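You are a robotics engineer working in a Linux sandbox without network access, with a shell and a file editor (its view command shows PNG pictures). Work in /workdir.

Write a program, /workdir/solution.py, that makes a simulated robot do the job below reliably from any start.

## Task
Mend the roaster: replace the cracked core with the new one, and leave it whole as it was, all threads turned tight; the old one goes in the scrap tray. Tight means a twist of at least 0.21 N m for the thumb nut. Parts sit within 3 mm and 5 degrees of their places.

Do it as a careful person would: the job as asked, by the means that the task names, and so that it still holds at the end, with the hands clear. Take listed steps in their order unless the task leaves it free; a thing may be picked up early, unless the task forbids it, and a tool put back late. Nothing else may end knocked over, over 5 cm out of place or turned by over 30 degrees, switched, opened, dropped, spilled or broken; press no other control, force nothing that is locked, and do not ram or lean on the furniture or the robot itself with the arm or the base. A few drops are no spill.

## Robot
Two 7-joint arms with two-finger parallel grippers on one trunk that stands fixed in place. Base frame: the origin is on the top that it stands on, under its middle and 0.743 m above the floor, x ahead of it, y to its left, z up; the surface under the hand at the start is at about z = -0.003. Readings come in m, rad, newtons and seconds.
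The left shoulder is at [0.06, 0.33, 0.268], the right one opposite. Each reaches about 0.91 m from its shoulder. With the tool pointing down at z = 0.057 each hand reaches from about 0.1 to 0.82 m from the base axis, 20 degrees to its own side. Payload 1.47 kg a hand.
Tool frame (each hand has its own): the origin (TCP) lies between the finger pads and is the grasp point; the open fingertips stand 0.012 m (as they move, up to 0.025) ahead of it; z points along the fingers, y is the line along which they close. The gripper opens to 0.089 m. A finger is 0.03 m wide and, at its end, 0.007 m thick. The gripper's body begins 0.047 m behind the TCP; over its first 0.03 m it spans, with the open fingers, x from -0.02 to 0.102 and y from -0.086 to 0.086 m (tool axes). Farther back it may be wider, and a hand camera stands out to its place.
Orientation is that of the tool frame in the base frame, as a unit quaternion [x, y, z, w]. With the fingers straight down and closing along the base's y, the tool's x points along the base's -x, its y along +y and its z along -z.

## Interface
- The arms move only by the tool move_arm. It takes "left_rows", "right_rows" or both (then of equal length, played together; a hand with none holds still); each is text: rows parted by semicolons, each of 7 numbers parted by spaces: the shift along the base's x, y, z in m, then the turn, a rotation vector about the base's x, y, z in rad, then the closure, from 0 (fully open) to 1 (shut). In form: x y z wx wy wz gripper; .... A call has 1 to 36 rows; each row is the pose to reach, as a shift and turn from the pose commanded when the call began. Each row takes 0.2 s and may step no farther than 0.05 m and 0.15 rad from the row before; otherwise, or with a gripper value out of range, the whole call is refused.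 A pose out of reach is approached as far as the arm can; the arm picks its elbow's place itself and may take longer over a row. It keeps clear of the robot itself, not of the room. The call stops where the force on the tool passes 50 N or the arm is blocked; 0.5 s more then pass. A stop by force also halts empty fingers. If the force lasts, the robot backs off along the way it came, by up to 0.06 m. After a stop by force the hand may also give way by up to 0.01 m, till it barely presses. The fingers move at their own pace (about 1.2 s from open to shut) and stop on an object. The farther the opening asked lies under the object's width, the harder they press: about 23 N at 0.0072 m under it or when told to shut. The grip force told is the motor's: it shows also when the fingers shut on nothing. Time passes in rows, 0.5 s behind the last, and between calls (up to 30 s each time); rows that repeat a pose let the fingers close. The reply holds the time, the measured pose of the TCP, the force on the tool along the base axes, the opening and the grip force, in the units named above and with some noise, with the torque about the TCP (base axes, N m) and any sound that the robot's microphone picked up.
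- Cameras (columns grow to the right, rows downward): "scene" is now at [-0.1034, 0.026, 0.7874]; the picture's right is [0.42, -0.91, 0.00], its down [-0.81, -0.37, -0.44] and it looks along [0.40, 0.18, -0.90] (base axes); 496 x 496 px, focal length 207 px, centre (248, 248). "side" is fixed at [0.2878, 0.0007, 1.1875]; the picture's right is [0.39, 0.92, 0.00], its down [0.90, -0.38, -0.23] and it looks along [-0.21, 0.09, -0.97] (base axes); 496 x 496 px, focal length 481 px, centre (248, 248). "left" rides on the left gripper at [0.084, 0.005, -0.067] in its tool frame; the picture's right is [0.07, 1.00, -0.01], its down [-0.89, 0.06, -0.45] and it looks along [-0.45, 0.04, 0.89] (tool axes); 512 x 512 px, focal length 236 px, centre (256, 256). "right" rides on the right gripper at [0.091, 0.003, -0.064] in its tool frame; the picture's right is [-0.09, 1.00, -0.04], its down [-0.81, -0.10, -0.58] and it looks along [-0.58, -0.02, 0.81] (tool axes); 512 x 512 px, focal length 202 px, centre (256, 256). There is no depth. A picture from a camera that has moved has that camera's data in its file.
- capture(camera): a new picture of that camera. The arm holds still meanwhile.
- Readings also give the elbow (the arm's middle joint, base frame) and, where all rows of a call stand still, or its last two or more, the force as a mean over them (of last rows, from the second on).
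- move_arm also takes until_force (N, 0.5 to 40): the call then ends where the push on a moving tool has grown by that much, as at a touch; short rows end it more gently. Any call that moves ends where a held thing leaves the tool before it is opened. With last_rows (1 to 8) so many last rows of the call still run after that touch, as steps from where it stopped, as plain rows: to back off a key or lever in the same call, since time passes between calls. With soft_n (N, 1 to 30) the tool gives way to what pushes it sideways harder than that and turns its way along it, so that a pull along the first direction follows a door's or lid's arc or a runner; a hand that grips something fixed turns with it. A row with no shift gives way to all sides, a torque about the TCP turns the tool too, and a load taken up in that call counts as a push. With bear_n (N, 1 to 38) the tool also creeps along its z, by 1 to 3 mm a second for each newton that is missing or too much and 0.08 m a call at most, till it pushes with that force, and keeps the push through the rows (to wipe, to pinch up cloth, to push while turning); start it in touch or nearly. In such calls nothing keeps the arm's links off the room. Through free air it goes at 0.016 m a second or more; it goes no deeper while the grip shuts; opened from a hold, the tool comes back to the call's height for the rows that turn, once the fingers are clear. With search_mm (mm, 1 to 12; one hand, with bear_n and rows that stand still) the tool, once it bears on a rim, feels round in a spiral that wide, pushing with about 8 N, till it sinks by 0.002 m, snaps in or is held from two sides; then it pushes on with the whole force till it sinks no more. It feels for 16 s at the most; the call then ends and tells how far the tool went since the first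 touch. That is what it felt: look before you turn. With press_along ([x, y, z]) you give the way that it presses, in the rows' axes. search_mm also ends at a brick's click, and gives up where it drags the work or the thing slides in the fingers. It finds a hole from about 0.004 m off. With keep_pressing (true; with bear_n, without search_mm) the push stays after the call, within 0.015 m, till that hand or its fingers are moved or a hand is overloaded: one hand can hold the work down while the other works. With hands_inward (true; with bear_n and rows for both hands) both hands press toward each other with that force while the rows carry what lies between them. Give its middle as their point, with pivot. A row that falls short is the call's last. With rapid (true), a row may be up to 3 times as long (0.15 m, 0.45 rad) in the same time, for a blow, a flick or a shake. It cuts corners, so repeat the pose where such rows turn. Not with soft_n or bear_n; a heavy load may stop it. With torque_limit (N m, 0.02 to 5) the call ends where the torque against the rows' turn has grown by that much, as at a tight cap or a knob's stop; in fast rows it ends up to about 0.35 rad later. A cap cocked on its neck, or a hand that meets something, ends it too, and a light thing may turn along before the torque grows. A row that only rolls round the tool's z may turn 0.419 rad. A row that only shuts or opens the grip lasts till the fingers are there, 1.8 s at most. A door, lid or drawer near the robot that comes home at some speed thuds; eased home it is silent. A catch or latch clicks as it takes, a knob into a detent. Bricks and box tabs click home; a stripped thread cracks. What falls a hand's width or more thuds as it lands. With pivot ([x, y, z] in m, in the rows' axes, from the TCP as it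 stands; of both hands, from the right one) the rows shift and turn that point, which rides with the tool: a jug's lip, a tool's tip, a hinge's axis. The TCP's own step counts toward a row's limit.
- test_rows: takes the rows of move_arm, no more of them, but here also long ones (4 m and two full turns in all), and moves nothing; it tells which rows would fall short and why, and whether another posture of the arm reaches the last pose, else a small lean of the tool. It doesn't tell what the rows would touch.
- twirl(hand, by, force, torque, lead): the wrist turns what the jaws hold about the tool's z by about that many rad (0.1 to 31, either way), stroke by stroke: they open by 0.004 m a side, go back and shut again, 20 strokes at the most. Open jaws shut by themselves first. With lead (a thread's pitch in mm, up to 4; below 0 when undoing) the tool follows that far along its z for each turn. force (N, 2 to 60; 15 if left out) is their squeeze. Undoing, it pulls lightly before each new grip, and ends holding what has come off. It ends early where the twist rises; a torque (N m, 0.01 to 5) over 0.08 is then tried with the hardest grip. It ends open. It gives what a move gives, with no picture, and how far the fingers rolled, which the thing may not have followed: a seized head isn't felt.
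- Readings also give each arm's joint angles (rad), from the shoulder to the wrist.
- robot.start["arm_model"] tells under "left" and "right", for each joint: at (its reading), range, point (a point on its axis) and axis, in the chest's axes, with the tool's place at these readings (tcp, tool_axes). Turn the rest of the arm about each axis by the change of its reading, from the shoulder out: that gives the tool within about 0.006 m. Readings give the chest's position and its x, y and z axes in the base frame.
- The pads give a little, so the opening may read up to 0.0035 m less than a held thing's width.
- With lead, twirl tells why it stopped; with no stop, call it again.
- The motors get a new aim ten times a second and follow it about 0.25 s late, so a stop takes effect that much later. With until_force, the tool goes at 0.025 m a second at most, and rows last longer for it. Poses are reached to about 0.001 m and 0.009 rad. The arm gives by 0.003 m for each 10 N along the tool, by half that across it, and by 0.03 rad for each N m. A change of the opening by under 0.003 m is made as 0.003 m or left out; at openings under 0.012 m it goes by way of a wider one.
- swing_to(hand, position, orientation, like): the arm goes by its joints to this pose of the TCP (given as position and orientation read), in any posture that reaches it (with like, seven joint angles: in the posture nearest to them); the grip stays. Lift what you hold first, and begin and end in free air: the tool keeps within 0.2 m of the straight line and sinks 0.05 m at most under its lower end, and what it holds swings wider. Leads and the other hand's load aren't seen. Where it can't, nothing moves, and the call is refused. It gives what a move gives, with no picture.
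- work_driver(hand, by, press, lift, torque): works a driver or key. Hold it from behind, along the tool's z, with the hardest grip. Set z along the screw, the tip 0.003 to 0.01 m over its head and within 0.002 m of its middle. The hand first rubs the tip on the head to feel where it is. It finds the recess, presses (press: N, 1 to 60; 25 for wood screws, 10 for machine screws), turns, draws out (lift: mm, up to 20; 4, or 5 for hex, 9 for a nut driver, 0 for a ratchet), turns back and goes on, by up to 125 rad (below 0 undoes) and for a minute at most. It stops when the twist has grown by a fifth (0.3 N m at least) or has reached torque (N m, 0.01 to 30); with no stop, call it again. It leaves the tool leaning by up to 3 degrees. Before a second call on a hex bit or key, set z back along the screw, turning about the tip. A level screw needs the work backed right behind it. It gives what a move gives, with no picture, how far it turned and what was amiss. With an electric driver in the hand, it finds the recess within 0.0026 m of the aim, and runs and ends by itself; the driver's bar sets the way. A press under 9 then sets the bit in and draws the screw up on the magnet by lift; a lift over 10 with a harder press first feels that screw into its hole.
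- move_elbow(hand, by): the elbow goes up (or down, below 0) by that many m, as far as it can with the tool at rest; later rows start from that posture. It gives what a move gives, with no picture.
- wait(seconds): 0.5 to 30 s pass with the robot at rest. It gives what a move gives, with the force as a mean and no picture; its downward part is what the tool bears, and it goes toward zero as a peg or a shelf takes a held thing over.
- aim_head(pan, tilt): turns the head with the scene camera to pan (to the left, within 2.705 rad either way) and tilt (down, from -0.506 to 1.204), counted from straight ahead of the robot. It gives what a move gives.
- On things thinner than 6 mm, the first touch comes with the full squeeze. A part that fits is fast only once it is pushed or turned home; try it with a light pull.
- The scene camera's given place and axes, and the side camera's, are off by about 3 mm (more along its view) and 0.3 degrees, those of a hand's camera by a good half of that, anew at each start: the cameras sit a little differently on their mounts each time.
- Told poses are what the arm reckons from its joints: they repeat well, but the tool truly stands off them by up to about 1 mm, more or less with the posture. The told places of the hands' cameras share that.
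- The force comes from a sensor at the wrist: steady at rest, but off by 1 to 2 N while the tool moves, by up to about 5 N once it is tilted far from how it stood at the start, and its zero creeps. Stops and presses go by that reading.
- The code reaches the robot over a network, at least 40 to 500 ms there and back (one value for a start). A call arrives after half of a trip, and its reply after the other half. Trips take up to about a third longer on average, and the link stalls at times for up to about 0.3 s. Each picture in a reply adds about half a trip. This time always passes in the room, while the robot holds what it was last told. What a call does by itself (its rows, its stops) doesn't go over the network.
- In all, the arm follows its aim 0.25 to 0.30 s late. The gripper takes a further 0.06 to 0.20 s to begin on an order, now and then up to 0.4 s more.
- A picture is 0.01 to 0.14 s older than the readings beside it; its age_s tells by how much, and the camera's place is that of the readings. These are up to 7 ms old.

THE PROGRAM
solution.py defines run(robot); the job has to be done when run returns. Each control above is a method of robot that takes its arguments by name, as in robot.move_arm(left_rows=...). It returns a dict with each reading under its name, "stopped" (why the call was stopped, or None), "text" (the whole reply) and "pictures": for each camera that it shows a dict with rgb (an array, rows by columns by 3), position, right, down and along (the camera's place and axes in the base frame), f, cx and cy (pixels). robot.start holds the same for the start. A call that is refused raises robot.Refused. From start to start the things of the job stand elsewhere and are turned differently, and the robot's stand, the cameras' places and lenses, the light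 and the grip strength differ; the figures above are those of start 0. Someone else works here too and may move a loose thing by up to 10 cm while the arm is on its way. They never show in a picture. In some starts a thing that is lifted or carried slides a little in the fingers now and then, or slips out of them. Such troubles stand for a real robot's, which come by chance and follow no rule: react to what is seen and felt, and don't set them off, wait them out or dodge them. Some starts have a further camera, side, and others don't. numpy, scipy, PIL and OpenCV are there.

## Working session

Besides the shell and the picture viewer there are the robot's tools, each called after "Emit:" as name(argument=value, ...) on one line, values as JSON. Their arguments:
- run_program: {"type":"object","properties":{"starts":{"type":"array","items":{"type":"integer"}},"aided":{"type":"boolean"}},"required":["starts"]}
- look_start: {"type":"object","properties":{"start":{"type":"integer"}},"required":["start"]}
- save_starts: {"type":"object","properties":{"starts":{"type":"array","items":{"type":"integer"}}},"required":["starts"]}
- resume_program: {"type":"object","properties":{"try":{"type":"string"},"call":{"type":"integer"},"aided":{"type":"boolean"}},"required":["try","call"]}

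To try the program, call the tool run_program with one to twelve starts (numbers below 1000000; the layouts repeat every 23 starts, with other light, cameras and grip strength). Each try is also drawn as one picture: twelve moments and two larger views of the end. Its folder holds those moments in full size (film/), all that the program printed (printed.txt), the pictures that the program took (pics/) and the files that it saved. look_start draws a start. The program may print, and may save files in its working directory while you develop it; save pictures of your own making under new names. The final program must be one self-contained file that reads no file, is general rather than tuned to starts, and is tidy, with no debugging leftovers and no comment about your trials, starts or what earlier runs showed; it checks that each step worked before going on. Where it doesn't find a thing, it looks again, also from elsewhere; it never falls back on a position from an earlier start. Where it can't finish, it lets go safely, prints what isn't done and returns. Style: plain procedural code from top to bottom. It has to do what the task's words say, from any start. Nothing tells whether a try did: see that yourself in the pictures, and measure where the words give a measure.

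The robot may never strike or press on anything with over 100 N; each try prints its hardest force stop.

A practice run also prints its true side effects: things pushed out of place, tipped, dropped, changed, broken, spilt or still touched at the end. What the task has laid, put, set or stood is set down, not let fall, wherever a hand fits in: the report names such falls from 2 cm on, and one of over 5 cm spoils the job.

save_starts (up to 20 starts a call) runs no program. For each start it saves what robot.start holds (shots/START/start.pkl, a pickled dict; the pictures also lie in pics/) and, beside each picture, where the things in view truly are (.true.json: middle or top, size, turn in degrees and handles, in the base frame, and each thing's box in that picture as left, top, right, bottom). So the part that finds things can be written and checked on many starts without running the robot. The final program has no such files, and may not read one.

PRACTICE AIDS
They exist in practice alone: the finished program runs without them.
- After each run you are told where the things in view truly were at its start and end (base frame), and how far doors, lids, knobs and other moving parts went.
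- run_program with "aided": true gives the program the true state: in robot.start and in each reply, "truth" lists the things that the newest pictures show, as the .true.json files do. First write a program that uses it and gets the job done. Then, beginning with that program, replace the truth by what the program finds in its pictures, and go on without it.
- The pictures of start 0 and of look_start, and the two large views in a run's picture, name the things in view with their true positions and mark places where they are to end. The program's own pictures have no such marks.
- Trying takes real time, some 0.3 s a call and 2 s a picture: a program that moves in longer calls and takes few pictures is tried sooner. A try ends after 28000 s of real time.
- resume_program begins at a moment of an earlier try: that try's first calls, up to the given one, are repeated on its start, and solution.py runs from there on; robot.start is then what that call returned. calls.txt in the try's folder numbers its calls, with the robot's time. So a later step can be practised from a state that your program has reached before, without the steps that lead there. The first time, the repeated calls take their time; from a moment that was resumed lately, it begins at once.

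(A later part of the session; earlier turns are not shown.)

View /workdir/pics/m.png

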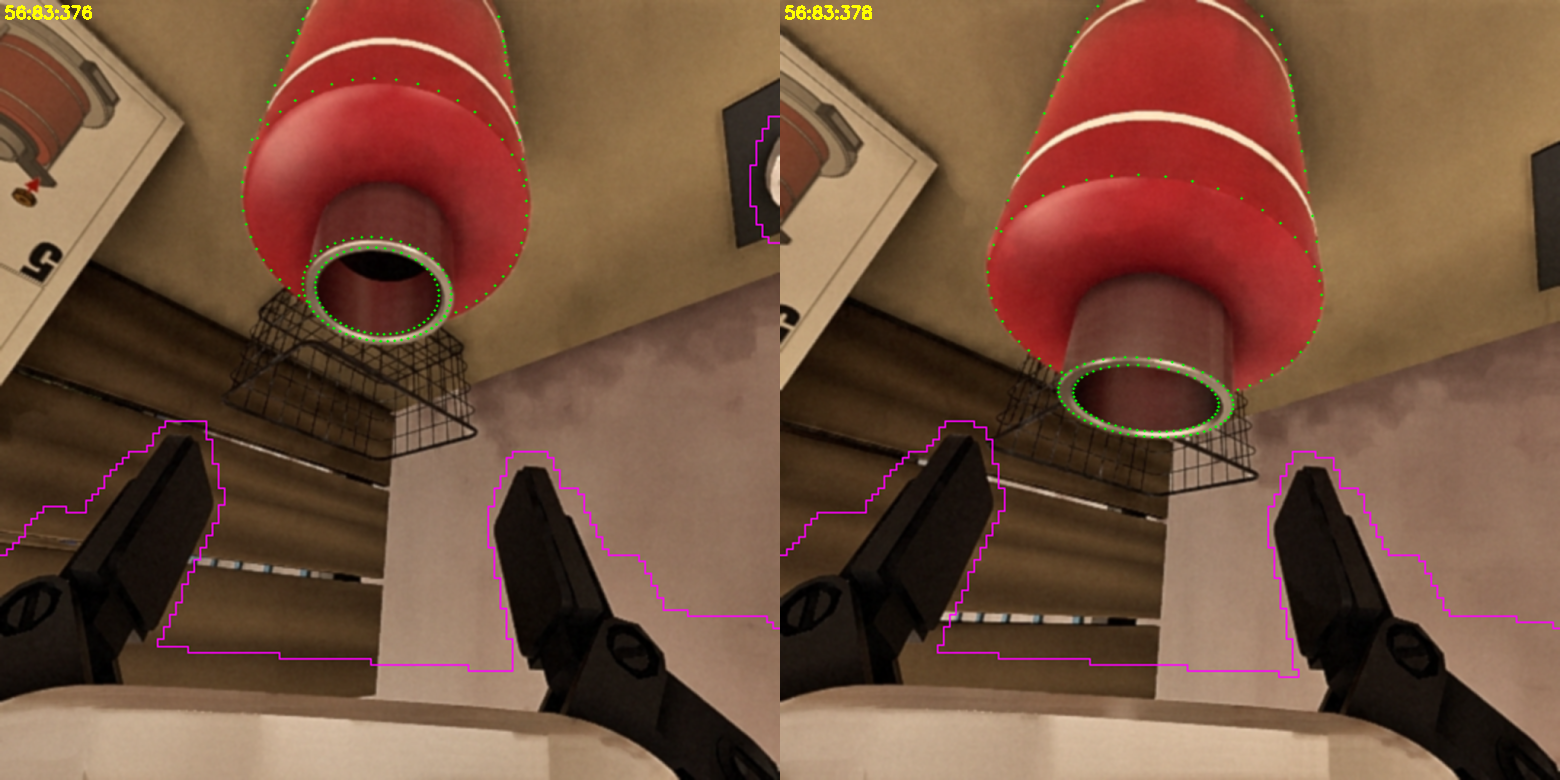

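```bash
cd /workdir && cat src/10_model.py src/70_nuts.py src/80_job.py
```

```text
"""Mend the roaster: strip it, scrap the cracked core, fit the new one, rebuild it."""

from itertools import product, takewhile

import cv2
import numpy as np
from scipy import ndimage
from scipy.sparse.csgraph import dijkstra
from scipy.spatial.distance import cdist
from scipy.spatial.transform import Rotation

STATE = {}   # the robot, the table and the roaster's measures
ARMS = {}    # for each hand: its aim, readings, camera and load
THINGS = {}  # for each part of the roaster: where it is
SHAPES = {}  # for each other thing in the room: the blocks that stand for it


# ---------------------------------------------------------------- geometry

UP = np.array([0.0, 0.0, 1.0])


def about(vector):
    """The rotation matrix of a rotation vector."""
    return Rotation.from_rotvec(vector).as_matrix()


def turn_between(first, second):
    """The rotation vector that takes the first axes to the second."""
    return Rotation.from_matrix(second @ np.swapaxes(first, -1, -2)).as_rotvec()


def pointing_down(yaw, lean=0.0):
    """Tool axes with the fingers down and the camera toward yaw.

    A lean tips the hand about its closing line, the wrist toward the camera.
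    """
    return about(UP * yaw) @ about([0.0, lean, 0.0]) @ np.diag([1.0, -1.0, -1.0])


def heading(angle):
    return np.array([np.cos(angle), np.sin(angle), 0.0])


def bearing(vector):
    return np.arctan2(vector[1], vector[0])


def wrapped(angle, period=2 * np.pi):
    return (angle + period / 2) % period - period / 2


def at_height(point, z):
    return np.array([point[0], point[1], z])


def apart(first, second):
    """The level distance between two points."""
    return np.hypot(first[0] - second[0], first[1] - second[1])


# --------------------------------------------------------------- arm model

SIDE = {"left": 1.0, "right": -1.0}
OTHER = {"left": "right", "right": "left"}
FULL_GAP = 0.0887
FLANGE_TO_TCP = 0.1498
JOINT_STEPS = np.array([[0, 0, 0], [0, 0, 0], [0, 0, 0.293], [0.0525, 0, 0],
                        [-0.0775, 0, 0.3425], [0, 0, 0], [-0.076, 0, 0.097]])
JOINT_WEIGHTS = np.array([1.0, 1.2, 0.8, 0.8, 0.4, 0.4, 0.3])
# Balls (link, x, y, z, radius) round the right arm; the left is its mirror image.
LINK_BALLS = np.array([
    [0, 0, 0, -0.24, 0.064], [0, -0.06, 0, -0.235, 0.03], [0, 0, 0, -0.18, 0.06],
    [0, 0, 0, -0.11, 0.05], [1, 0, 0, -0.085, 0.05], [1, 0, 0, -0.002, 0.06],
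    [2, 0, 0.04, 0, 0.053], [2, 0, 0.072, 0, 0.055], [2, 0, 0.075, 0.06, 0.05],
    [2, 0, 0.07, 0.115, 0.052], [2, 0, 0.03, 0.115, 0.05], [2, 0, 0, 0.105, 0.048],
    [2, 0, 0, 0.16, 0.047], [3, 0, 0, -0.085, 0.047], [3, 0.01, 0.01, -0.04, 0.048],
    [3, 0.0525, 0.025, 0, 0.052], [3, 0.0525, -0.02, 0, 0.048], [4, 0, -0.063, 0, 0.053],
    [4, -0.038, -0.063, 0.042, 0.048], [4, -0.0775, -0.063, 0.085, 0.051],
    [4, -0.0775, 0, 0.09, 0.046], [4, -0.0775, 0, 0.145, 0.044], [5, 0, 0, -0.145, 0.044],
    [5, 0, -0.025, -0.105, 0.038], [5, 0, -0.062, -0.055, 0.034], [5, 0, -0.05, 0, 0.048],
    [6, 0, 0.015, 0, 0.048], [6, -0.04, 0.01, 0.012, 0.044], [6, -0.076, 0, 0.015, 0.045],
    [6, -0.076, 0, 0.065, 0.04]])
# Where the balls of each section begin; the hand's follow the links'.
UPPER_ARM, FOREARM, WRIST, BERTH, BODY, FINGERS = 6, 14, 23, 30, 38, 45
SELF_MARGIN, SWING_MARGIN = 0.008, 0.02
ROOM_ENOUGH, AMPLE_ROOM = 0.006, 0.025  # beyond the margins
MAST_BALLS = np.array([[-0.01 - 0.145 * t, 0, 0.13 + 0.55 * t, 0.022]
                       for t in np.linspace(0, 1, 18)] + [[-0.135, 0, 0.8, 0.08]])


def chain(hand, joints):
    """Axes and origins of the eight links and the tool, for rows of joint angles."""
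    joints = np.atleast_2d(joints)
    axes = np.empty((len(joints), 9, 3, 3))
    origins = np.empty((len(joints), 9, 3))
    axes[:, 0], origins[:, 0] = np.eye(3), ARMS[hand]["shoulder"]
    for i in range(7):
        origins[:, i + 1] = origins[:, i] + axes[:, i] @ JOINT_STEPS[i]
        a, b, sign = (2, 0, 1.0) if i % 2 else (0, 1, -SIDE[hand])
        cos, sin = np.cos(joints[:, i, None]), np.sin(sign * joints[:, i, None])
        axes[:, i + 1] = axes[:, i]
        axes[:, i + 1, :, a] = cos * axes[:, i, :, a] + sin * axes[:, i, :, b]
        axes[:, i + 1, :, b] = cos * axes[:, i, :, b] - sin * axes[:, i, :, a]
    axes[:, 8] = axes[:, 7] * [-1, -1, 1]
    origins[:, 8] = origins[:, 7] + FLANGE_TO_TCP * axes[:, 7, :, 2]
    return axes, origins


def solve_joints(hand, joints, position, tool, steps):
    """Bring each row of joint angles to a pose by the least motion; also gives the miss."""
    joints = np.atleast_2d(joints)
    for step in range(steps + 1):
        axes, origins = chain(hand, joints)
        miss = np.c_[position - origins[:, 8], turn_between(axes[:, 8], tool)]
        if step == steps:
            break
        spins = -SIDE[hand] * axes[:, 1:8, :, 2]
        spins[:, 1::2] = axes[:, 2:8:2, :, 1]
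        effects = np.concatenate([np.cross(spins, origins[:, 8:] - origins[:, 1:8]), spins], 2)
        normal = effects.transpose(0, 2, 1) @ effects + 1e-4 * np.eye(6)
        change = (effects @ np.linalg.solve(normal, miss[..., None]))[..., 0]
        change /= np.maximum(1.0, 2.0 * np.abs(change).max(1, keepdims=True))
        joints = np.clip(joints + change, *ARMS[hand]["range"])
    return joints, np.linalg.norm(miss, axis=1)


def levelled(hand, joints):
    """Much the same postures, with the fingers down and the upper arm not quite upright."""
    joints = np.array(joints)
    joints[:, 1] = np.copysign(np.maximum(np.abs(joints[:, 1]), 0.09), joints[:, 1])
    down = -chain(hand, joints)[0][:, 4, 2]
    joints[:, 4] = -SIDE[hand] * np.arctan2(down[:, 1], down[:, 0])
    joints[:, 5] = np.arccos(np.clip(down[:, 2], -1, 1))
    return joints


def is_easy(joints):
    """Which postures are well away from the wrist's singularity and from a flipped shoulder."""
    return ((np.abs(joints[..., 2]) < 1.8) & (np.abs(joints[..., 4]) < 1.4)
            & (np.abs(joints[..., 5] - 1.15) < 0.9))


def random_postures(hand, count):
    low = [-2.95, -1.6, -1.8, 0.9, 0, 0, -2.9]
    high = [2.95, 1.3, 1.8, 3.05, 0, 0, 2.9]
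    postures = levelled(hand, STATE["dice"].uniform(low, high, (count, 7)))
    return postures[is_easy(postures)]


def tip_reach(gap):
    """How far the fingertips stand ahead of the TCP at an opening."""
    return np.sqrt(0.055 ** 2 - (gap / 2 - 0.0089) ** 2) - 0.030


def finger_balls(gap):
    """Balls round both sides of the gripper, from its body to the corners of the fingertips."""
    y, z = gap / 2, tip_reach(gap)
    side = np.array([[0, 0.024, -0.088, 0.034], [0, y / 2 + 0.043, -0.07, 0.022],
                     [0, y + 0.002, z - 0.03, 0.015], [0, y + 0.02, z - 0.06, 0.018],
                     [0.009, y + 0.003, z - 0.006, 0.006], [-0.009, y + 0.003, z - 0.006, 0.006]])
    return np.c_[side, side * [1, -1, 1, 1]].reshape(-1, 4)


def hand_balls(hand, gap):
    """Balls (x, y, z, radius) round the hand, in tool axes.

    The first eight are the berth that the robot keeps from itself, which is
    that of open fingers; then come the camera and the body, and last the fingers.
    """
    camera = ARMS[hand]["eye"] + [0.004, 0.0, -0.008]
    side = np.array([[0, 0.047, 0.017, 0.025], [0, 0.055, -0.054, 0.032], [0, 0.07, -0.071, 0.027]])
    return np.vstack([[-0.016, 0, -0.1, 0.06], [*camera, 0.028], side, side * [1, -1, 1, 1],
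                      [*camera, 0.02], [0.065, 0, -0.095, 0.016], [0, 0, -0.128, 0.042], finger_balls(gap)])


def arm_balls(hand, joints=None, outfit=None):
    """Centres and radii of the balls round an arm; the outfit is its hand and load."""
    joints = ARMS[hand]["joints"] if joints is None else joints
    outfit = outfit_of(hand) if outfit is None else outfit
    balls = np.vstack([LINK_BALLS * [1, 1, -SIDE[hand], 1, 1],
                       np.c_[np.full(len(outfit), 8), outfit]])
    links = balls[:, 0].astype(int)
    axes, origins = chain(hand, joints)
    centres = origins[:, links] + np.einsum("nkij,kj->nki", axes[:, links], balls[:, 1:4])
    return centres, balls[:, 4]


def load_balls(name, hold):
    """Balls round a part in tool axes, given its pose in the tool's frame."""
    load = STATE["scale"] * np.array(kind_of(name)["balls"])
    return np.c_[hold[0] + load[:, :3] @ hold[1].T, load[:, 3]]


def outfit_of(hand):
    return np.vstack([hand_balls(hand, ARMS[hand]["gap"])]
                     + [load_balls(name, hold_of(name)) for name in parts_that_are(hand)])


def block(centre, top, radius=0.0, length=0.0, width=0.0, yaw=0.0, foot=-1.0):
    """An upright box, grown by a radius; with no length or width it is a cylinder."""
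    return [centre[0], centre[1], yaw, length / 2, width / 2, radius, foot, top]


def block_distances(points, blocks):
    """The distance from each point to each block."""
    x, y, yaw, half_length, half_width, radius, foot, top = np.array(blocks, np.float32).T
    points = points.astype(np.float32)[..., None]
    dx, dy, z = points[..., 0, :] - x, points[..., 1, :] - y, points[..., 2, :]
    along = np.abs(dx * np.cos(yaw) + dy * np.sin(yaw)) - half_length
    across = np.abs(dy * np.cos(yaw) - dx * np.sin(yaw)) - half_width
    level = corner_distance(along, across) - radius
    return corner_distance(level, np.maximum(foot - z, z - top))


def corner_distance(first, second):
    outside = np.sqrt(np.maximum(first, 0) ** 2 + np.maximum(second, 0) ** 2)
    return outside + np.minimum(np.maximum(first, second), 0)


def ball_distances(centres, radii, others, other_radii):
    """For each posture, the least gap between its balls and some other balls."""
    gaps = (cdist(centres.reshape(-1, 3), others) - other_radii).min(1)
    return (gaps.reshape(centres.shape[:2]) - radii).min(1)


def obstacles(skip=()):
    """The blocks in the room, but for those that skip holds or names."""
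    standing = {name: thing["blocks"] for name, thing in THINGS.items() if thing["where"] not in ARMS}
    return [b for name, blocks in {**SHAPES, **standing}.items() if name not in skip
            for b in blocks if b not in skip]


def slack(hand, joints, outfit, skip=(), alone=False):
    """For each posture, the room to spare beyond the safety margins, in m.

    The fingers and their load may touch the things named in skip; alone
    leaves out the moving links of the other arm.
    """
    joints = np.atleast_2d(joints)
    centres, radii = arm_balls(hand, joints, outfit)
    gaps = []
    for part, left_out, margin in ((slice(UPPER_ARM, BERTH), (), 0.01), (slice(BODY, FINGERS), (), 0.003),
                                   (slice(FINGERS, None), skip, 0.003)):
        nearest = np.minimum(block_distances(centres[:, part], obstacles(left_out)).min(2),
                             clutter_distances(centres[:, part]))
        gaps.append((nearest - radii[part]).min(1) - margin)
    others, other_radii = arm_balls(OTHER[hand])
    fixed = np.vstack([np.c_[others[0], other_radii][:UPPER_ARM if alone else None], MAST_BALLS])
    gaps.append(ball_distances(centres[:, UPPER_ARM:], radii[UPPER_ARM:], fixed[:, :3], fixed[:, 3])
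                - SELF_MARGIN)
    own = np.linalg.norm(centres[:, WRIST:, None] - centres[:, None, :FOREARM], axis=3)
    gaps.append((own - radii[WRIST:, None] - radii[:FOREARM]).min((1, 2)) - SELF_MARGIN)
    low, high = ARMS[hand]["range"]
    gaps.append(0.15 * (np.minimum(joints - low, high - joints).min(1) - 0.08))
    return np.min(gaps, axis=0)


# -------------------------------------------------------------- thumb nuts

LEAD = 0.001 / (2 * np.pi)  # m for each rad
THREAD_START = 0.0066       # about how far above its seat a nut takes to the thread
GIVE = 0.00025              # m that the hand gives way for each N beyond the first
EASING = 2 * FACET          # rad back from snug that let the yoke lie level
TWISTS = {"snug": (0.17, 0.17), "tight": (0.24, 0.33)}  # N m: the least that counts, and the aim


def turn_rows(name, plan, angle, shift):
    """Rows that carry the hand round a nut's axis."""
    arm, upright = ARMS[plan["hand"]], plan["hold"][1][2, 2] < -0.999
    count = int(abs(angle) / (0.41 if upright else 0.14)) + 1
    spoke = (arm["position"] - pose_of(name)[0]) * (not upright)
    return [[*(about(UP * angle * share) @ spoke - spoke + shift * share),
             0.0, 0.0, angle * share, arm["closure"]] for share in np.arange(1, count + 1) / count]


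def side_push(hand):
    """The level force with which a gripped nut pushes the hand."""
    return at_height(ARMS[hand]["force"] - ARMS[hand]["idle force"], 0.0)


def turn_nut(name, plan, angle, press=0.0, **options):
    """Turn a gripped nut along its thread; gives how far the hand went, and whether it was stopped.

    The hand gives way to a push from the side, which would drag the roaster.
    """
    hand, push = plan["hand"], side_push(plan["hand"])
    before, rolled = bearing(ARMS[hand]["tool"][:, 0]), ARMS[hand]["joints"][6]
    shift = UP * (LEAD * angle - press) + GIVE * (push - push / max(np.linalg.norm(push), 1.0))
    reply = play(hand, turn_rows(name, plan, angle, shift), **options)
    if not grips(hand):
        raise Setback(f"the fingers have slipped off the {name}")
    rolled = SIDE[hand] * (ARMS[hand]["joints"][6] - rolled)
    turned = rolled + wrapped(bearing(ARMS[hand]["tool"][:, 0]) - before - rolled)
    place, axes = pose_of(name)
    set_pose(name, place + UP * LEAD * turned, about(UP * turned) @ axes)
    return turned, bool(reply["stopped"])


def keep_posture(plan):
    """Bring the elbow back where it has wandered from its planned place, with the tool at rest."""
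    hand = plan["hand"]
    arm = ARMS[hand]
    planned = solve_joints(hand, plan["sweep"][0], arm["aim"], arm["aimed tool"], 8)[0][0]
    elbows = chain(hand, [planned, arm["joints"]])[1][:, 4]
    if np.linalg.norm(elbows[0] - elbows[1]) > 0.025:
        change = planned - arm["joints"]
        nearer = arm["joints"] + change * min(1.0, 0.15 / np.abs(change).max())
        swing_along(hand, solve_joints(hand, nearer, arm["aim"], arm["aimed tool"], 4)[0])


def recheck_nut(name, views):
    """Correct the place of a nut on its rod, and the roaster's where that has gone along."""
    close = level_spread([name], 0.0006, rise=0.001 if views[1:] else 0.0003)
    if (fit([name], views, close, least=0.75) < 0.75
            and fit([name], views, level_spread([name], 0.002, rise=0.001), least=0.6) < 0.45
            and shown(name, views) > 0.6):
        raise Setback(f"the {name} is no longer between the fingers")
    if apart(pose_of(name)[0], seat_of(name)) > 0.0025:
        shift_model(seated_but(name), at_height(pose_of(name)[0] - seat_of(name), 0.0))


def grip_anew(name, plan, turned):
    """Open, go back by what has been turned since the stroke's beginning, and shut again.

    After a stroke that ran off-centre, the nut is looked at from both of its ends.
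    """
    hand = plan["hand"]
    off_centre = np.linalg.norm(side_push(hand)) > 2.5 and np.cos(turned) < 0.9

    def miss():
        return hand_pose(plan["hold"], pose_of(name)[0], plan["axes"])[0] - ARMS[hand]["aim"]

    move(hand, gap=ARMS[hand]["gap"] + 0.009)
    views = [look(hand)] if off_centre else []
    play(hand, turn_rows(name, plan, -turned, miss() - turn_rows(name, plan, -turned, 0.0)[-1][:3]))
    keep_posture(plan)
    set_pose(name, pose_of(name)[0], plan["axes"])
    recheck_nut(name, views + [look(hand)])
    if np.linalg.norm(miss()) > 0.0006:
        move(hand, ARMS[hand]["aim"] + miss())
    close_on(name, hand)


def comes_away(hand):
    """Whether a gripped nut follows a light pull."""
    height = ARMS[hand]["position"][2]
    pull = height + 0.0025 - ARMS[hand]["aim"][2]
    rise(hand, pull, rest=2)
    if ARMS[hand]["force"][2] > -2.0 and ARMS[hand]["position"][2] > height + 0.0012:
        return True
    rise(hand, -0.0025)
    return False


def unscrew(name, plan):
    """Turn a gripped nut until it is off its thread, and note how far it turned while still on it."""
    hand, total = plan["hand"], 0.0
    for _ in range(int(90 / plan["stroke"])):
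        turned, _ = turn_nut(name, plan, plan["stroke"])
        place, axes = pose_of(name)
        start = ARMS[hand]["position"]
        if height_of(name) > THREAD_START - 0.0016 and comes_away(hand):
            set_pose(name, place + ARMS[hand]["position"] - start, axes)
            STATE["threads"].setdefault(name, total)
            return
        total += turned
        grip_anew(name, plan, turned)
    raise Setback(f"the {name} does not come off")


def start_thread(name, plan):
    """Press a nut on its rod and turn it until a light pull no longer lifts it; gives the turn."""
    hand, total = plan["hand"], 0.0
    height = pose_of(name)[0][2]
    for _ in range(int(-22 / plan["stroke"])):
        turned, _ = turn_nut(name, plan, plan["stroke"], 0.0007, torque_limit=0.2)
        total -= turned
        if total > 4 and comes_away(hand):
            lower(hand, 0.005)
            set_pose(name, at_height(pose_of(name)[0], height), pose_of(name)[1])
            total = 0.0
        grip_anew(name, plan, turned)
        if total > 4:
            return total
    raise Setback(f"the {name} does not take to its thread")


def run_down(name, plan):
    """Run a nut from the start of its thread to just above the yoke."""
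    set_pose(name, *pose_of(name), "seated")
    left = np.clip(STATE["threads"][name] - 4, 28, 37) - start_thread(name, plan)
    stops = 0
    while left > 1 and stops < 3:
        turned, stopped = turn_nut(name, plan, max(plan["stroke"], -left), torque_limit=0.2)
        left, stops = left + turned, (stops + 1) * stopped
        grip_anew(name, plan, turned)


def twist_on(name, hand):
    """The twist with which the fingers tighten a nut, about its own axis."""
    arm = ARMS[hand]
    lever = arm["position"] - pose_of(name)[0]
    return (arm["moment"] - arm["idle moment"] + np.cross(lever, arm["force"] - arm["idle force"]))[2]


def nip_up(name, plan, aim):
    """Turn a nut on in small steps till the twist reaches an aim; gives the turn and the twists felt."""
    turned, twists = 0.0, np.zeros(0)
    while turned > max(plan["stroke"], -1.1):
        turned += turn_nut(name, plan, -0.05)[0]
        twists = np.r_[twists, twist_on(name, plan["hand"])]
        if np.sum(twists >= aim) > 1 or len(twists) > 5 and twists.max() < 0.12:
            break
    return turned, twists


def ease_back(name, plan, turned):
    """Undo a snug nut a little, so that the yoke lies level again."""
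    stroke = min(EASING, -plan["stroke"])
    plan = {**plan, "axes": about(-UP * stroke) @ plan["axes"]}
    turned += stroke
    for _ in range(round(EASING / stroke)):
        grip_anew(name, plan, turned)
        turned = turn_nut(name, plan, stroke)[0]


def tighten(name, goal):
    """Turn a nut that is on its thread tight; or till it bears on the yoke, and a little back."""
    plan = choose_hold(name, ["seated"], [-1])
    if not plan:
        raise Setback(f"no hand can get at the {name}")
    hand, (least, aim), felt = plan["hand"], TWISTS[goal], np.zeros(2)
    if not reach_for(name, plan):
        return False
    close_on(name, hand)
    stiff = name in STATE["tight"]
    for _ in range(6 + int(-40 / plan["stroke"])):
        if stiff:
            turned, twists = nip_up(name, plan, aim)
            felt, stiff = np.sort(np.r_[felt, twists]), twists.max() > 0.18
        else:
            turned, stiff = turn_nut(name, plan, plan["stroke"], torque_limit=0.16)
            stiff = stiff or height_of(name) < -0.0005
        if felt[-2] >= least or np.sum(felt > 0.16) > 30:
            break
        grip_anew(name, plan, turned)
    if felt[-2] >= least and goal == "snug":
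        ease_back(name, plan, turned)
    set_pose(name, *pose_of(name), hand)
    let_go(name, "seated")
    if not (sits_right(name, [look(hand)]) and felt[-2] >= least):
        raise Setback(f"the {name} does not come {goal} on the yoke")
    if goal == "tight":
        STATE["tight"].add(name)
    return True


# ----------------------------------------------------------------- the job

# The parts go back in the leaflet's order. One nut alone would tip the yoke, so
# the nuts are brought home by turns.
STEPS = [("first nut", "aside"), ("second nut", "aside"), ("lid", "aside"), ("yoke", "aside"),
         ("jacket", "aside"), ("cracked core", "tray"), ("new core", "seated"), ("jacket", "seated"),
         ("yoke", "seated"), ("first nut", "seated"), ("second nut", "seated"), ("second nut", "snug"),
         ("first nut", "tight"), ("second nut", "tight"), ("first nut", "tight"), ("lid", "seated")]
WORDS = {"aside": "take the {} off", "tray": "put the {} in the scrap tray",
         "seated": "fit the {}", "snug": "run the {} home", "tight": "tighten the {}"}


def begin(robot):
    """Take in what the robot tells about itself."""
    for store in (STATE, ARMS, THINGS, SHAPES):
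        store.clear()
    STATE.update({"robot": robot, "table": -0.005, "scale": 1.02, "dice": np.random.default_rng(0),
                  "clutter": np.ones(GRID.shape[:2], np.float32), "last seen": {}, "threads": {},
                  "tight": set()})
    for hand in SIDE:
        model = robot.start["arm_model"][hand]
        ARMS[hand] = {"shoulder": np.add(robot.start["chest position"], model["point"][0]),
                      "range": np.transpose(model["range"]), "closure": 0.0, "errand": None,
                      "mount": np.zeros(3), "mounts": [], "dead ends": []}
    take_in(robot.start)
    for hand, arm in ARMS.items():
        note_aim(hand, arm["position"], arm["tool"])
        arm["eye"] = (robot.start["pictures"][hand]["position"] - arm["position"]) @ arm["tool"]


def advance(name, goal):
    """Do the next thing that a part needs on the way to its goal; True once it is there."""
    if name not in THINGS:
        seek(name, lambda views: spot_part(name, views), nearness(STATE["last seen"][name]))
        return False
    where, place = THINGS[name]["where"], "seated" if goal in TWISTS else goal
    if where in ARMS:
        return deliver(name, place) and place == goal
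    if where == "seated" and goal in TWISTS:
        return tighten(name, goal)
    pick(name, place)
    return False


def persist(attempt, *arguments):
    """Repeat an attempt until it tells of success, drawing back after each setback."""
    setbacks = 0
    for arm in ARMS.values():
        arm["dead ends"].clear()
    for _ in range(30):
        try:
            if attempt(*arguments):
                return True
        except Setback as setback:
            print(f"Setback: {setback}.")
            setbacks += 4 if "nowhere" in str(setback) else 1
            give_up_plan()
            for hand, arm in ARMS.items():
                withdraw(hand)
                if arm["errand"] == "seated" and "route" not in str(setback):
                    arm["errand"] = "midway"
            if setbacks >= 8:
                break
    return False


def do_step(number):
    name, goal = STEPS[number]
    if name == "cracked core":
        set_pose(name, seat_of(name), np.eye(3), "seated")
    return persist(advance, name, goal)


def inspect(faults):
    """Look the finished work over, and note the parts that are not in their places."""
    faults.clear()
    views = look_over(on_part("base", UP * 0.17), 0.28)
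    if not views:
        raise Setback("no hand gets over the roaster")
    if not recheck_roaster(views):
        return False
    faults += [name for name in ("yoke", "lid", "first nut", "second nut")
               if name not in THINGS or not sits_right(name, views)]
    views = look_over(STATE["tray"], 0.28)
    if not any(map(spot_tray, views)):
        raise Setback("the scrap tray cannot be made out")
    if not find(["cracked core"], views, places_round(STATE["tray"], 0.06, 0.003)):
        faults.append("cracked core")
    return True


def stand_back(hand):
    """Set down what a hand still holds, and lift it well clear of the work."""
    for name in parts_that_are(hand):
        ARMS[hand]["errand"] = "aside"
        persist(advance, name, "aside")
    arm = ARMS[hand]
    way = [(arm["position"] + UP * height, arm["tool"]) for height in (0.0, 0.07)]
    if still_clear({"hand": hand, "way": way, "outfit": outfit_of(hand), "skip": (), "room": 0.01}):
        move(hand, *way[1])
    return True


def work(first_step=0):
    """Go through the steps; gives what is left undone."""
    for number, (name, goal) in list(enumerate(STEPS))[first_step:]:
        if not (do_step(number) or goal in TWISTS and name in parts_that_are("seated")):
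            return [WORDS[goal].format(name) for name, goal in STEPS[number:]]
    undone = [f"tighten the {name}" for name in PARTS if "nut" in name and name not in STATE["tight"]]
    faults = []
    if not persist(inspect, faults):
        undone.append("look the work over")
    return undone + [f"put the {name} in its place" for name in faults]


def run(robot):
    begin(robot)
    undone = work() if persist(survey, robot) else ["all of it, since its things were not found"]
    for hand in ARMS:
        persist(stand_back, hand)
    print("Not done: " + "; ".join(undone) + "." if undone else "Done: the roaster is mended.")
```

```bash
cd /workdir && cat src/50_looking.py src/40_room.py
```

```text
# ----------------------------------------------------------- looking about

YAWS = np.linspace(-np.pi, np.pi, 16, endpoint=False)


def view_plan(target, height, span):
    """A plan that passes an empty hand's camera over a place."""
    columns = np.vstack([np.c_[centres[0], radii + 0.03][:UPPER_ARM]
                         for centres, radii in map(arm_balls, ARMS)])
    ways, costs = [], []
    for tool in map(pointing_down, YAWS):
        for back in (-0.5 * span, 0.3 * span):
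            middle = at_height(target, height) + back * tool[:, 0]
            ways.append([(middle + way * span / 2 * tool[:, 1], tool) for way in (1, -1)])
            eye = middle + tool @ ARMS["left"]["eye"]
            sight = (target - eye) / np.linalg.norm(target - eye)
            costs.append(0.03 * meets_balls(eye, sight, columns))
    costs = costs + STATE["dice"].uniform(0, 0.004, len(ways))
    plans = [best_plan(hand, ways, outfit_of(hand), costs=costs + len(parts_that_are(hand)), tries=200)
             for hand in ARMS]
    return max(filter(None, plans), key=lambda plan: plan["score"], default=None)


def look_over(target, height, span=0.1):
    """Two pictures side by side from over a place; none where no hand gets there."""
    for extra in (0.0, 0.05, 0.1):
        plan = view_plan(target, height + extra, span)
        if plan and travel(plan):
            first = look(plan["hand"])
            move(plan["hand"], *plan["way"][1])
            return [first, look(plan["hand"])]
    return []


def seek(what, spotted, wanted):
    """Look at the most wanted places of the table in turn, until pictures show the thing."""
    wanted = np.float32(wanted * STATE["top"] * np.where(STATE["clutter"] > 0, 1.0, 0.03))
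    for _ in range(10):
        cell = cv2.GaussianBlur(wanted, (0, 0), 12).argmax()
        target = grid_at(STATE["table"]).reshape(-1, 3)[cell]
        views = look_over(target, 0.27)
        if views and spotted(views):
            return
        wanted *= 1 - 0.9 * np.exp(-(apart(GRID.T, target).T / 0.2) ** 4)
    raise Setback(f"the {what} is nowhere to be seen")


def nearness(place):
    return np.exp(-apart(GRID.T, place).T / 0.1)


def on_map(cells, places):
    """A map's values at some places."""
    return sample(cells, (places[:, 1::-1] - GRID[0, 0, ::-1]) / CELL)


def vacant(name, places):
    """Those of some places on the table where no other part is known to stand."""
    others = [b for other in set(THINGS) - {name} for b in THINGS[other]["blocks"]]
    return places[(on_map(STATE["top"], places) > 0) & (block_distances(places, others).min(1) > 0.008)]


def take_stock(views):
    """Map what pictures show; True once the tray and the new core are both known."""
    for view in views:
        if "tray" not in STATE:
            spot_tray(view)
        if "new core" not in THINGS:
            places = vacant("new core", grid_at(STATE["table"])[STATE["top"]][::2])
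            find(["new core"], [view], places)
        add_to_map(view)
    return "tray" in STATE and "new core" in THINGS


def measure_roaster():
    """Take the roaster's size and the table's height from two pictures side by side."""
    whole = parts_that_are("seated")
    for height in (0.27, 0.3, 0.33):
        views = look_over(on_part("base", UP * 0.17), height)
        if views and (fit(whole, views, level_spread(whole, 0.004, 0.02, 0.003, 0.01), least=0.6) >= 0.6
                      or find(whole, views[1:], places_round(pose_of("base")[0], 0.13, 0.004))):
            if fit(whole, views, level_spread(whole, 0.001, 0.01, 0.003, 0.015), least=0.65) >= 0.65:
                STATE["table"] = SHAPES["table"][0][-1] = pose_of("base")[0][2]
                return views
    raise Setback("the roaster cannot be made out from near by")


def survey(robot):
    """Find the table, the roaster, the new core and the tray."""
    for hand in ARMS:
        as_view(hand, robot.start["pictures"][hand])
    views = [as_view("scene", robot.start["pictures"]["scene"])]
    outside = [name for name in PARTS if "core" not in name]
    for pan in (0.0, 0.9, -0.9, 2.2, -2.2):
        call("aim_head", pan=pan, tilt=1.2)
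        views.append(look("scene"))
        if find(outside, views[-2:], places_round(UP * STATE["table"], 0.7, 0.008), growth=0.04):
            break
    else:
        raise Setback("the roaster is nowhere to be seen")
    set_out_room(*fit_table(views))
    take_stock(views)
    if not take_stock(measure_roaster() + [look("scene")]):
        near = np.exp(-(apart(GRID.T, 0.1 * STATE["back"]).T / 0.6) ** 2)
        seek("new core" if "tray" in STATE else "scrap tray", take_stock, (1.05 - STATE["seen"]) * near)
    draw_map(STATE["mapped"])
    return True


def fit_roaster(names, views):
    """Correct the pose of the roaster, which may have slid on the table; True where it is seen."""
    shift_model(names, UP * (STATE["table"] - pose_of("base")[0][2]))
    share = fit(names, views, level_spread(names, 0.0015, 0.012, 0.0007), least=0.5)
    if share < 0.7:
        wider = fit(names, views, level_spread(names, 0.006, 0.07), least=max(share + 0.08, 0.5))
        share = wider if wider >= share + 0.08 else share
    return share >= 0.5


def recheck_roaster(views):
    """Correct the roaster's pose, and seek it where need be; True where it has stayed put."""
    seated, before = parts_that_are("seated"), pose_of("base")[0]
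    if fit_roaster(seated, views):
        return apart(before, pose_of("base")[0]) < 0.006
    places = places_round(before, 0.13, 0.004)
    if not find(seated, views[-1:], places):
        seek("roaster", lambda others: find(seated, others, places), nearness(before))
    return False


def least_share(name):
    """How much of a part's outline has to show; a nut stands out little on the yoke or on its side."""
    return 0.42 if "nut" in name and (name in parts_that_are("seated") or has_fallen_over(name)) else 0.55


def recheck_part(name, views):
    """Correct the pose of a part that stands somewhere; True where it has stayed put."""
    if THINGS[name]["where"] == "seated":
        if not recheck_roaster(views):
            return False
        spread = level_spread([name], 0.0007, 0.01)
    else:
        spread = level_spread([name], 0.003, 0.04, 0.001)
    (before, axes), least = pose_of(name), least_share(name)
    if tilt_of(name) > 0.02:
        spread = free_spread(name, 0.002, 0.04)
    if fit([name], views, spread, axes, middle_of(name), least=least) < least:
        places = places_round(at_height(before, STATE["table"]), 0.15, 0.003)
        lose(name)
        find([name], views[-1:], vacant(name, places))
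        return False
    return apart(before, pose_of(name)[0]) < 0.012


def recheck_neighbours(spot, view):
    """Follow up the loose parts round a spot; True where none is seen to have been moved."""
    for name in parts_that_are("loose"):
        before = pose_of(name)[0]
        if (apart(before, spot) < 0.25 and shown(name, [view]) > 0.5
                and fit([name], [view], level_spread([name], 0.002), least=2.0) < 0.45
                and find([name], [view], vacant(name, places_round(before, 0.12, 0.003)))
                and apart(before, pose_of(name)[0]) > 0.015):
            return False
    return True


def recheck_hold(name, view):
    """Correct how a part sits in the fingers; False where the picture does not tell."""
    arm, turn = ARMS[view["camera"]], 0.0 if is_round([name]) else 0.008
    tool, pads = arm["tool"], arm["position"] + 0.018 * arm["tool"][:, 2]
    pitch = 0.004 if PARTS[name][0] in ("nut", "lid") else 0.03
    place, axes = pose_of(name)
    best = fit([name], [view], [0.0004, 0.0003, 0.002, 0.004, pitch, turn, 0], tool, pads)
    if best > 0.66:
        return True
    best, kept = best + 0.05, THINGS[name]
    for swing in about(np.outer([0.0, 0.2, -0.2, 0.4, -0.4, 0.6, -0.6], tool[:, 1])):
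        set_pose(name, pads + swing @ (place - pads), swing @ axes)
        for reach in (1.0, 0.3):
            spread = reach * np.array([0.003, 0.0005, 0.005, 0.01, 0.09, turn, 0])
            share = fit([name], [view], spread, tool, pads, least=0.0)
        if share > max(best, 0.55):
            best, kept = share, THINGS[name]
    THINGS[name] = kept
    return best > 0.55


def resting_places(name, views):
    """The places under a hand, on the table or on other things, where a part may have landed."""
    middle = at_height(np.mean([view["tcp"] for view in views], axis=0), STATE["table"])
    places = places_round(middle, 0.25, 0.003)
    flats = [flat_tones(view, STATE["table"] + 0.4 * kind_of(name)["width"]) for view in views]
    plain = np.any([np.linalg.norm((flat - table_tone(flat)) * [0.3, 2.0, 1.0], axis=2) < 0.2
                    for flat in flats], axis=0)
    likely = (depth_in(plain) <= 1.3 * kind_of(name).get("bore", 0.0)) & (STATE["clutter"] > -0.02)
    places = places[on_map(likely & inside(SHAPES["table"], -0.3), places) > 0]
    blocks = np.array([b for other in THINGS if "rod" not in other for b in THINGS[other]["blocks"]])
    under = block_distances(places - UP * 0.4, blocks) < 0
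    places[:, 2] = np.where(under, blocks[:, -1], STATE["table"]).max(1)
    places[block_distances(places, SHAPES["tray"])[:, 0] < 0, 2] += TRAY_FLOOR
    for other in THINGS:
        if PARTS[other][0] == PARTS[name][0]:
            places = places[apart(places.T, middle_of(other)) > 0.8 * kind_of(name)["width"]]
    over_seat = seat_of(name) + np.outer(np.linspace(0, kind_of(name)["entry"] + 0.005, 6), UP)
    unseen = np.all([hidden(view, places + UP * 0.012) for view in views], axis=0)
    return np.vstack([over_seat, places[~unseen]])


def brass_among(views, places):
    """The one of some places where a nut's worth of brass shows most, if any does."""
    patch, yellows = places_round(UP * 0.01, 0.009, 0.003), []
    for view in views:
        _, red, blue = tones_round(view, places, patch).T
        yellow = table_tone(flat_tones(view, STATE["table"]))[2] - blue
        yellow = (np.minimum(yellow, 0.7) * (red < -0.75 * blue)).mean(0)
        yellows.append(np.where(hidden(view, places + UP * 0.012), np.nan, yellow))
    scores = np.nan_to_num(np.fmin.reduce(yellows)) * np.where(np.isnan(yellows).any(0), 0.7, 1.0)
    return places[scores.argmax()] if scores.max() > 0.2 else None


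def nearest_places(places, place):
    return places[np.argsort(apart(places.T, place))[:100]]


def make_out(name, views, places, least):
    """Look for a part, upright or not, at any of some places."""
    if not find([name], views, places, least=least):
        find_fallen(name, views, places, {"lid": 0.72, "nut": 0.42}.get(PARTS[name][0], least))
    elif PARTS[name][0] in ("nut", "yoke"):
        share = fit([name], views, level_spread([name], 0.001, 0.02, 0.003), least=0.0)
        if share < 0.83:
            find_fallen(name, views, nearest_places(places, middle_of(name)), share - 0.05)
    return name in THINGS


def spot_part(name, views):
    """Look for a lost part, and then from near by for the way it lies."""
    places = resting_places(name, views)
    if "nut" not in name:
        make_out(name, views, places, 0.55)
    elif (place := brass_among(views, places)) is not None:
        set_pose(name, place, np.eye(3), "loose")
    if name not in THINGS:
        return False
    middle, top = middle_of(name), max(b[-1] for b in THINGS[name]["blocks"])
    views = look_over(middle, top + 0.07, 0.06) or views
    del THINGS[name]
    if apart(middle, pose_of("base")[0]) < 0.1:
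        fit_roaster(parts_that_are("seated"), views)
    if not make_out(name, views, nearest_places(places, middle), 0.6):
        return False
    (place, axes), seat, where = pose_of(name), seat_of(name), "loose"
    if tilt_of(name) < 0.12:
        axes = about(UP * bearing(axes[:, 0]))
        if apart(place, seat) < 0.006 and place[2] < seat[2] + kind_of(name)["entry"] + 0.005:
            where = "seated"
    elif is_round([name]):
        tilt = np.pi if tilt_of(name) > 2.9 else tilt_of(name)
        axes = about(UP * bearing(-axes[:, 2])) @ about([0.0, -tilt, 0.0])
    set_pose(name, place, axes, where)
    return True


def trim_clutter(name, spare):
    """The clutter is mapped with its shadows; draw it back from a part that is seen to stand there."""
    place, radius = middle_of(name), STATE["scale"] * max(solid[5] for solid in kind_of(name)["solids"])
    overlap = radius + spare - on_map(STATE["clutter"], place[None])[0]
    STATE["clutter"] += max(overlap, 0.0) * np.exp(-(apart(GRID.T, place).T / 0.12) ** 2)


# ---------------------------------------------------------------- the room

CELL = 0.005
GRID = np.stack(np.meshgrid(np.arange(-0.7, 0.9, CELL), np.arange(-1.0, 1.0, CELL), indexing="ij"), -1)
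TABLE_LENGTH, TABLE_DEPTH = 1.18, 0.715
WALL_GAP, FENCE_GAP = 0.03, -0.03
CLUTTER_HEIGHT = 0.29
TRAY_FLOOR, TRAY_RIM = 0.004, 0.03
TRAY_MARGIN = 0.047  # from the outside of its wall to the axis of a core in it


def grid_at(z):
    return np.dstack([GRID, np.full(GRID.shape[:2], z)])


def fit_table(views):
    """The middle and turn of the table, by its four edges in the head's pictures."""
    mounts = np.array([[0.06, 0.36], [0.06, -0.36]])
    reach = np.array([TABLE_DEPTH, TABLE_LENGTH]) / 2
    size = np.round(2 * reach / CELL).astype(int)
    images = [view["tones"] for view in views]
    near_mounts = grid_at(0)[(np.abs(GRID - [0.1, 0]) < [0.12, 0.4]).all(2)]
    colours = [np.nanmedian(sample(image, project(view, near_mounts), np.nan), axis=0)
               for view, image in zip(views, images)]

    def best_at(yaw):
        score = np.zeros(GRID.shape[:2], np.float32)
        flats = [sample(image, project(view, grid_at(STATE["table"]) @ about(UP * yaw).T), np.nan)
                 for view, image in zip(views, images)]
        for flat, colour in zip(flats, colours):
            flat = (flat - colour) * np.float32([0.3, 1.5, 1.0])
            unlike = np.sqrt((flat ** 2).sum(2))
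            for axis in (0, 1):
                step = np.sqrt(((np.roll(flat, 2, axis) - np.roll(flat, -2, axis)) ** 2).sum(2))
                step = step / (step + 0.12) - 0.2
                box = (size[1], 1) if axis == 0 else (1, size[0])
                for way in (1, -1):
                    inside = np.exp(-(np.roll(unlike, 3 * way, axis) / 0.25) ** 2)
                    edge = cv2.boxFilter(np.nan_to_num(step * inside), -1, box, normalize=False)
                    score += np.roll(edge, -way * (size[axis] // 2), axis)
        for mount in mounts @ about(UP * yaw)[:2, :2]:
            score[(np.abs(GRID - mount) > reach).any(2)] = -1
        score = cv2.GaussianBlur(score, (0, 0), 1.0)
        cell = np.unravel_index(score.argmax(), score.shape)
        return score[cell], yaw, tuple(about(UP * yaw) @ at_height(GRID[cell], 0))

    rough = max(best_at(yaw) for yaw in np.radians(np.arange(-24, 25, 2)))[1]
    _, yaw, middle = max(best_at(rough + turn) for turn in np.radians(np.arange(-1.5, 1.6, 0.5)))
    return np.array(middle), yaw if np.dot(middle, heading(yaw)) > 0.06 else yaw + np.pi


def inside(blocks, margin=0.0):
    """Which cells of the table lie under some blocks."""
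    return block_distances(grid_at(STATE["table"] - 0.4), blocks).min(2) < margin


def depth_in(mask):
    """How far each cell lies within a mask."""
    return cv2.distanceTransform(mask.astype(np.uint8), cv2.DIST_L2, 5) * CELL


def opened(mask, radius):
    """The parts of a mask that have room for a disc."""
    return depth_in(depth_in(mask) <= radius) <= radius


def set_out_room(middle, yaw):
    """Note the table, the walls beside it and the robot's feet on it."""
    back, left = heading(yaw), heading(yaw + np.pi / 2)
    SHAPES["table"] = [block(middle, STATE["table"], 0.3, TABLE_DEPTH, TABLE_LENGTH, yaw)]
    SHAPES["walls"] = [
        block(middle + back * (TABLE_DEPTH / 2 + FENCE_GAP + 0.5), 2.0, 0.0, 1.0, 4.0, yaw),
        block(middle + left * (TABLE_LENGTH / 2 + WALL_GAP + 0.5), 2.0, 0.0, 4.0, 1.0, yaw)]
    SHAPES["feet"] = [block([0, 0], 0.04, 0.052), block([-0.016, 0], 0.135, 0.005, 0.16, 0.05)] + [
        block(arm["shoulder"], 0.005, 0.0, 0.175, 0.135) for arm in ARMS.values()]
    STATE.update(back=back, top=inside(SHAPES["table"], -0.31) & ~inside(SHAPES["feet"], 0.005))
    draw_map([])


def flat_tones(view, z):
    """A picture's tones on the grid at some height, without the robot and the known parts."""
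    covers = np.zeros(view["tones"].shape[:2], np.uint8)
    for name in THINGS:
        pixels = project(view, on_part(name, hull_of(name, 0.005)))
        if np.abs(pixels).max() < 9999:
            cv2.fillConvexPoly(covers, cv2.convexHull(pixels.astype(np.int32)), 1)
    image = np.where(covers[..., None], np.nan, view["tones"])
    return sample(image, project(view, grid_at(z)), np.nan)


def table_tone(flat):
    """The tone of the bare table in a flattened picture."""
    known = STATE["bare"] if STATE["bare"].any() else STATE["top"] & (np.linalg.norm(GRID, axis=2) < 0.3)
    known = known & np.isfinite(flat[..., 0])
    return np.median(flat[known], axis=0) if known.sum() > 50 else np.full(3, np.nan)


def add_to_map(view):
    """Note what a picture shows of the table: where it is bare, and where clutter stands."""
    flat = flat_tones(view, STATE["table"])
    steep = apart(GRID.T, view["position"]).T < 1.3 * view["position"][2]
    seen = np.isfinite(flat[..., 0]) & steep & STATE["top"]
    light = np.nan_to_num(flat[..., 0])
    ripple = np.abs(light - cv2.blur(light * seen, (5, 5)) / (cv2.blur(1.0 * seen, (5, 5)) + 1e-6))
    unlike = np.linalg.norm((flat - table_tone(flat)) * [0.3, 2.0, 1.0], axis=2)
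    bare = opened(seen & (ripple < 0.06) & (cv2.medianBlur(np.float32(np.nan_to_num(unlike)), 3) < 0.38), 0.02)
    pieces = ndimage.label(bare)[0]
    bare &= np.bincount(pieces.ravel())[pieces] * CELL ** 2 > 0.008
    if np.isfinite(unlike).any():
        STATE["bare"] |= bare & (STATE["clutter"] > 0 if view["camera"] in ARMS else True)
        STATE["seen"] |= seen
    STATE["mapped"].append(view)
    note_clutter()


def draw_map(views):
    """Map the table afresh from some pictures."""
    nothing = np.zeros(GRID.shape[:2], bool)
    STATE.update(seen=nothing.copy(), bare=nothing.copy(), clutter=np.float32(~nothing), mapped=[])
    for view in views:
        add_to_map(view)


def note_clutter():
    """Large patches that are neither bare nor explained count as tall things."""
    strange = STATE["seen"] & ~STATE["bare"] & ~inside(obstacles(("table", "walls")), 0.02)
    clutter = opened(strange, 0.04)
    clutter = strange & (depth_in(~clutter) < 0.02)
    STATE["clutter"] = np.minimum(depth_in(~clutter), 1.0) - depth_in(clutter)


def clutter_distances(points):
    """The distance to the clutter, whose upper part leans back as a standing leaflet does."""
    places = points - 0.28 * np.clip(points[..., 2:] - 0.1, 0, 0.2) * STATE["back"]
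    cells = (places[..., 1::-1] - GRID[0, 0, ::-1]) / CELL
    return corner_distance(sample(STATE["clutter"], cells, 1.0), points[..., 2] - CLUTTER_HEIGHT)


def spot_tray(view):
    """Find the blue scrap tray in a picture."""
    floor, rim = (flat_tones(view, STATE["table"] + z) for z in (TRAY_FLOOR, TRAY_RIM))
    table = table_tone(floor)
    blueness = np.minimum(*((flat - 0.35 * table) @ [0.0, -1.0, 1.0] for flat in (floor, rim)))
    blue = (blueness > 0.24) & (floor[..., 0] > table[0] - 1.5) & STATE["top"]
    pieces = ndimage.label(opened(blue, 0.008))[0]
    for piece in 1 + np.argsort(-np.bincount(pieces.ravel())[1:])[:3]:
        cells = GRID[pieces == piece].astype(np.float32)
        middle, size, turn = cv2.minAreaRect(cells)
        if 0.1 < min(size) and max(size) < 0.21 and len(cells) * CELL ** 2 > 0.4 * np.prod(size):
            SHAPES["tray"] = [block(middle, STATE["table"] + TRAY_RIM, 0.015, *size, np.radians(turn))]
            STATE["tray"] = at_height(middle, STATE["table"] + TRAY_FLOOR)
            return True
    return False
```

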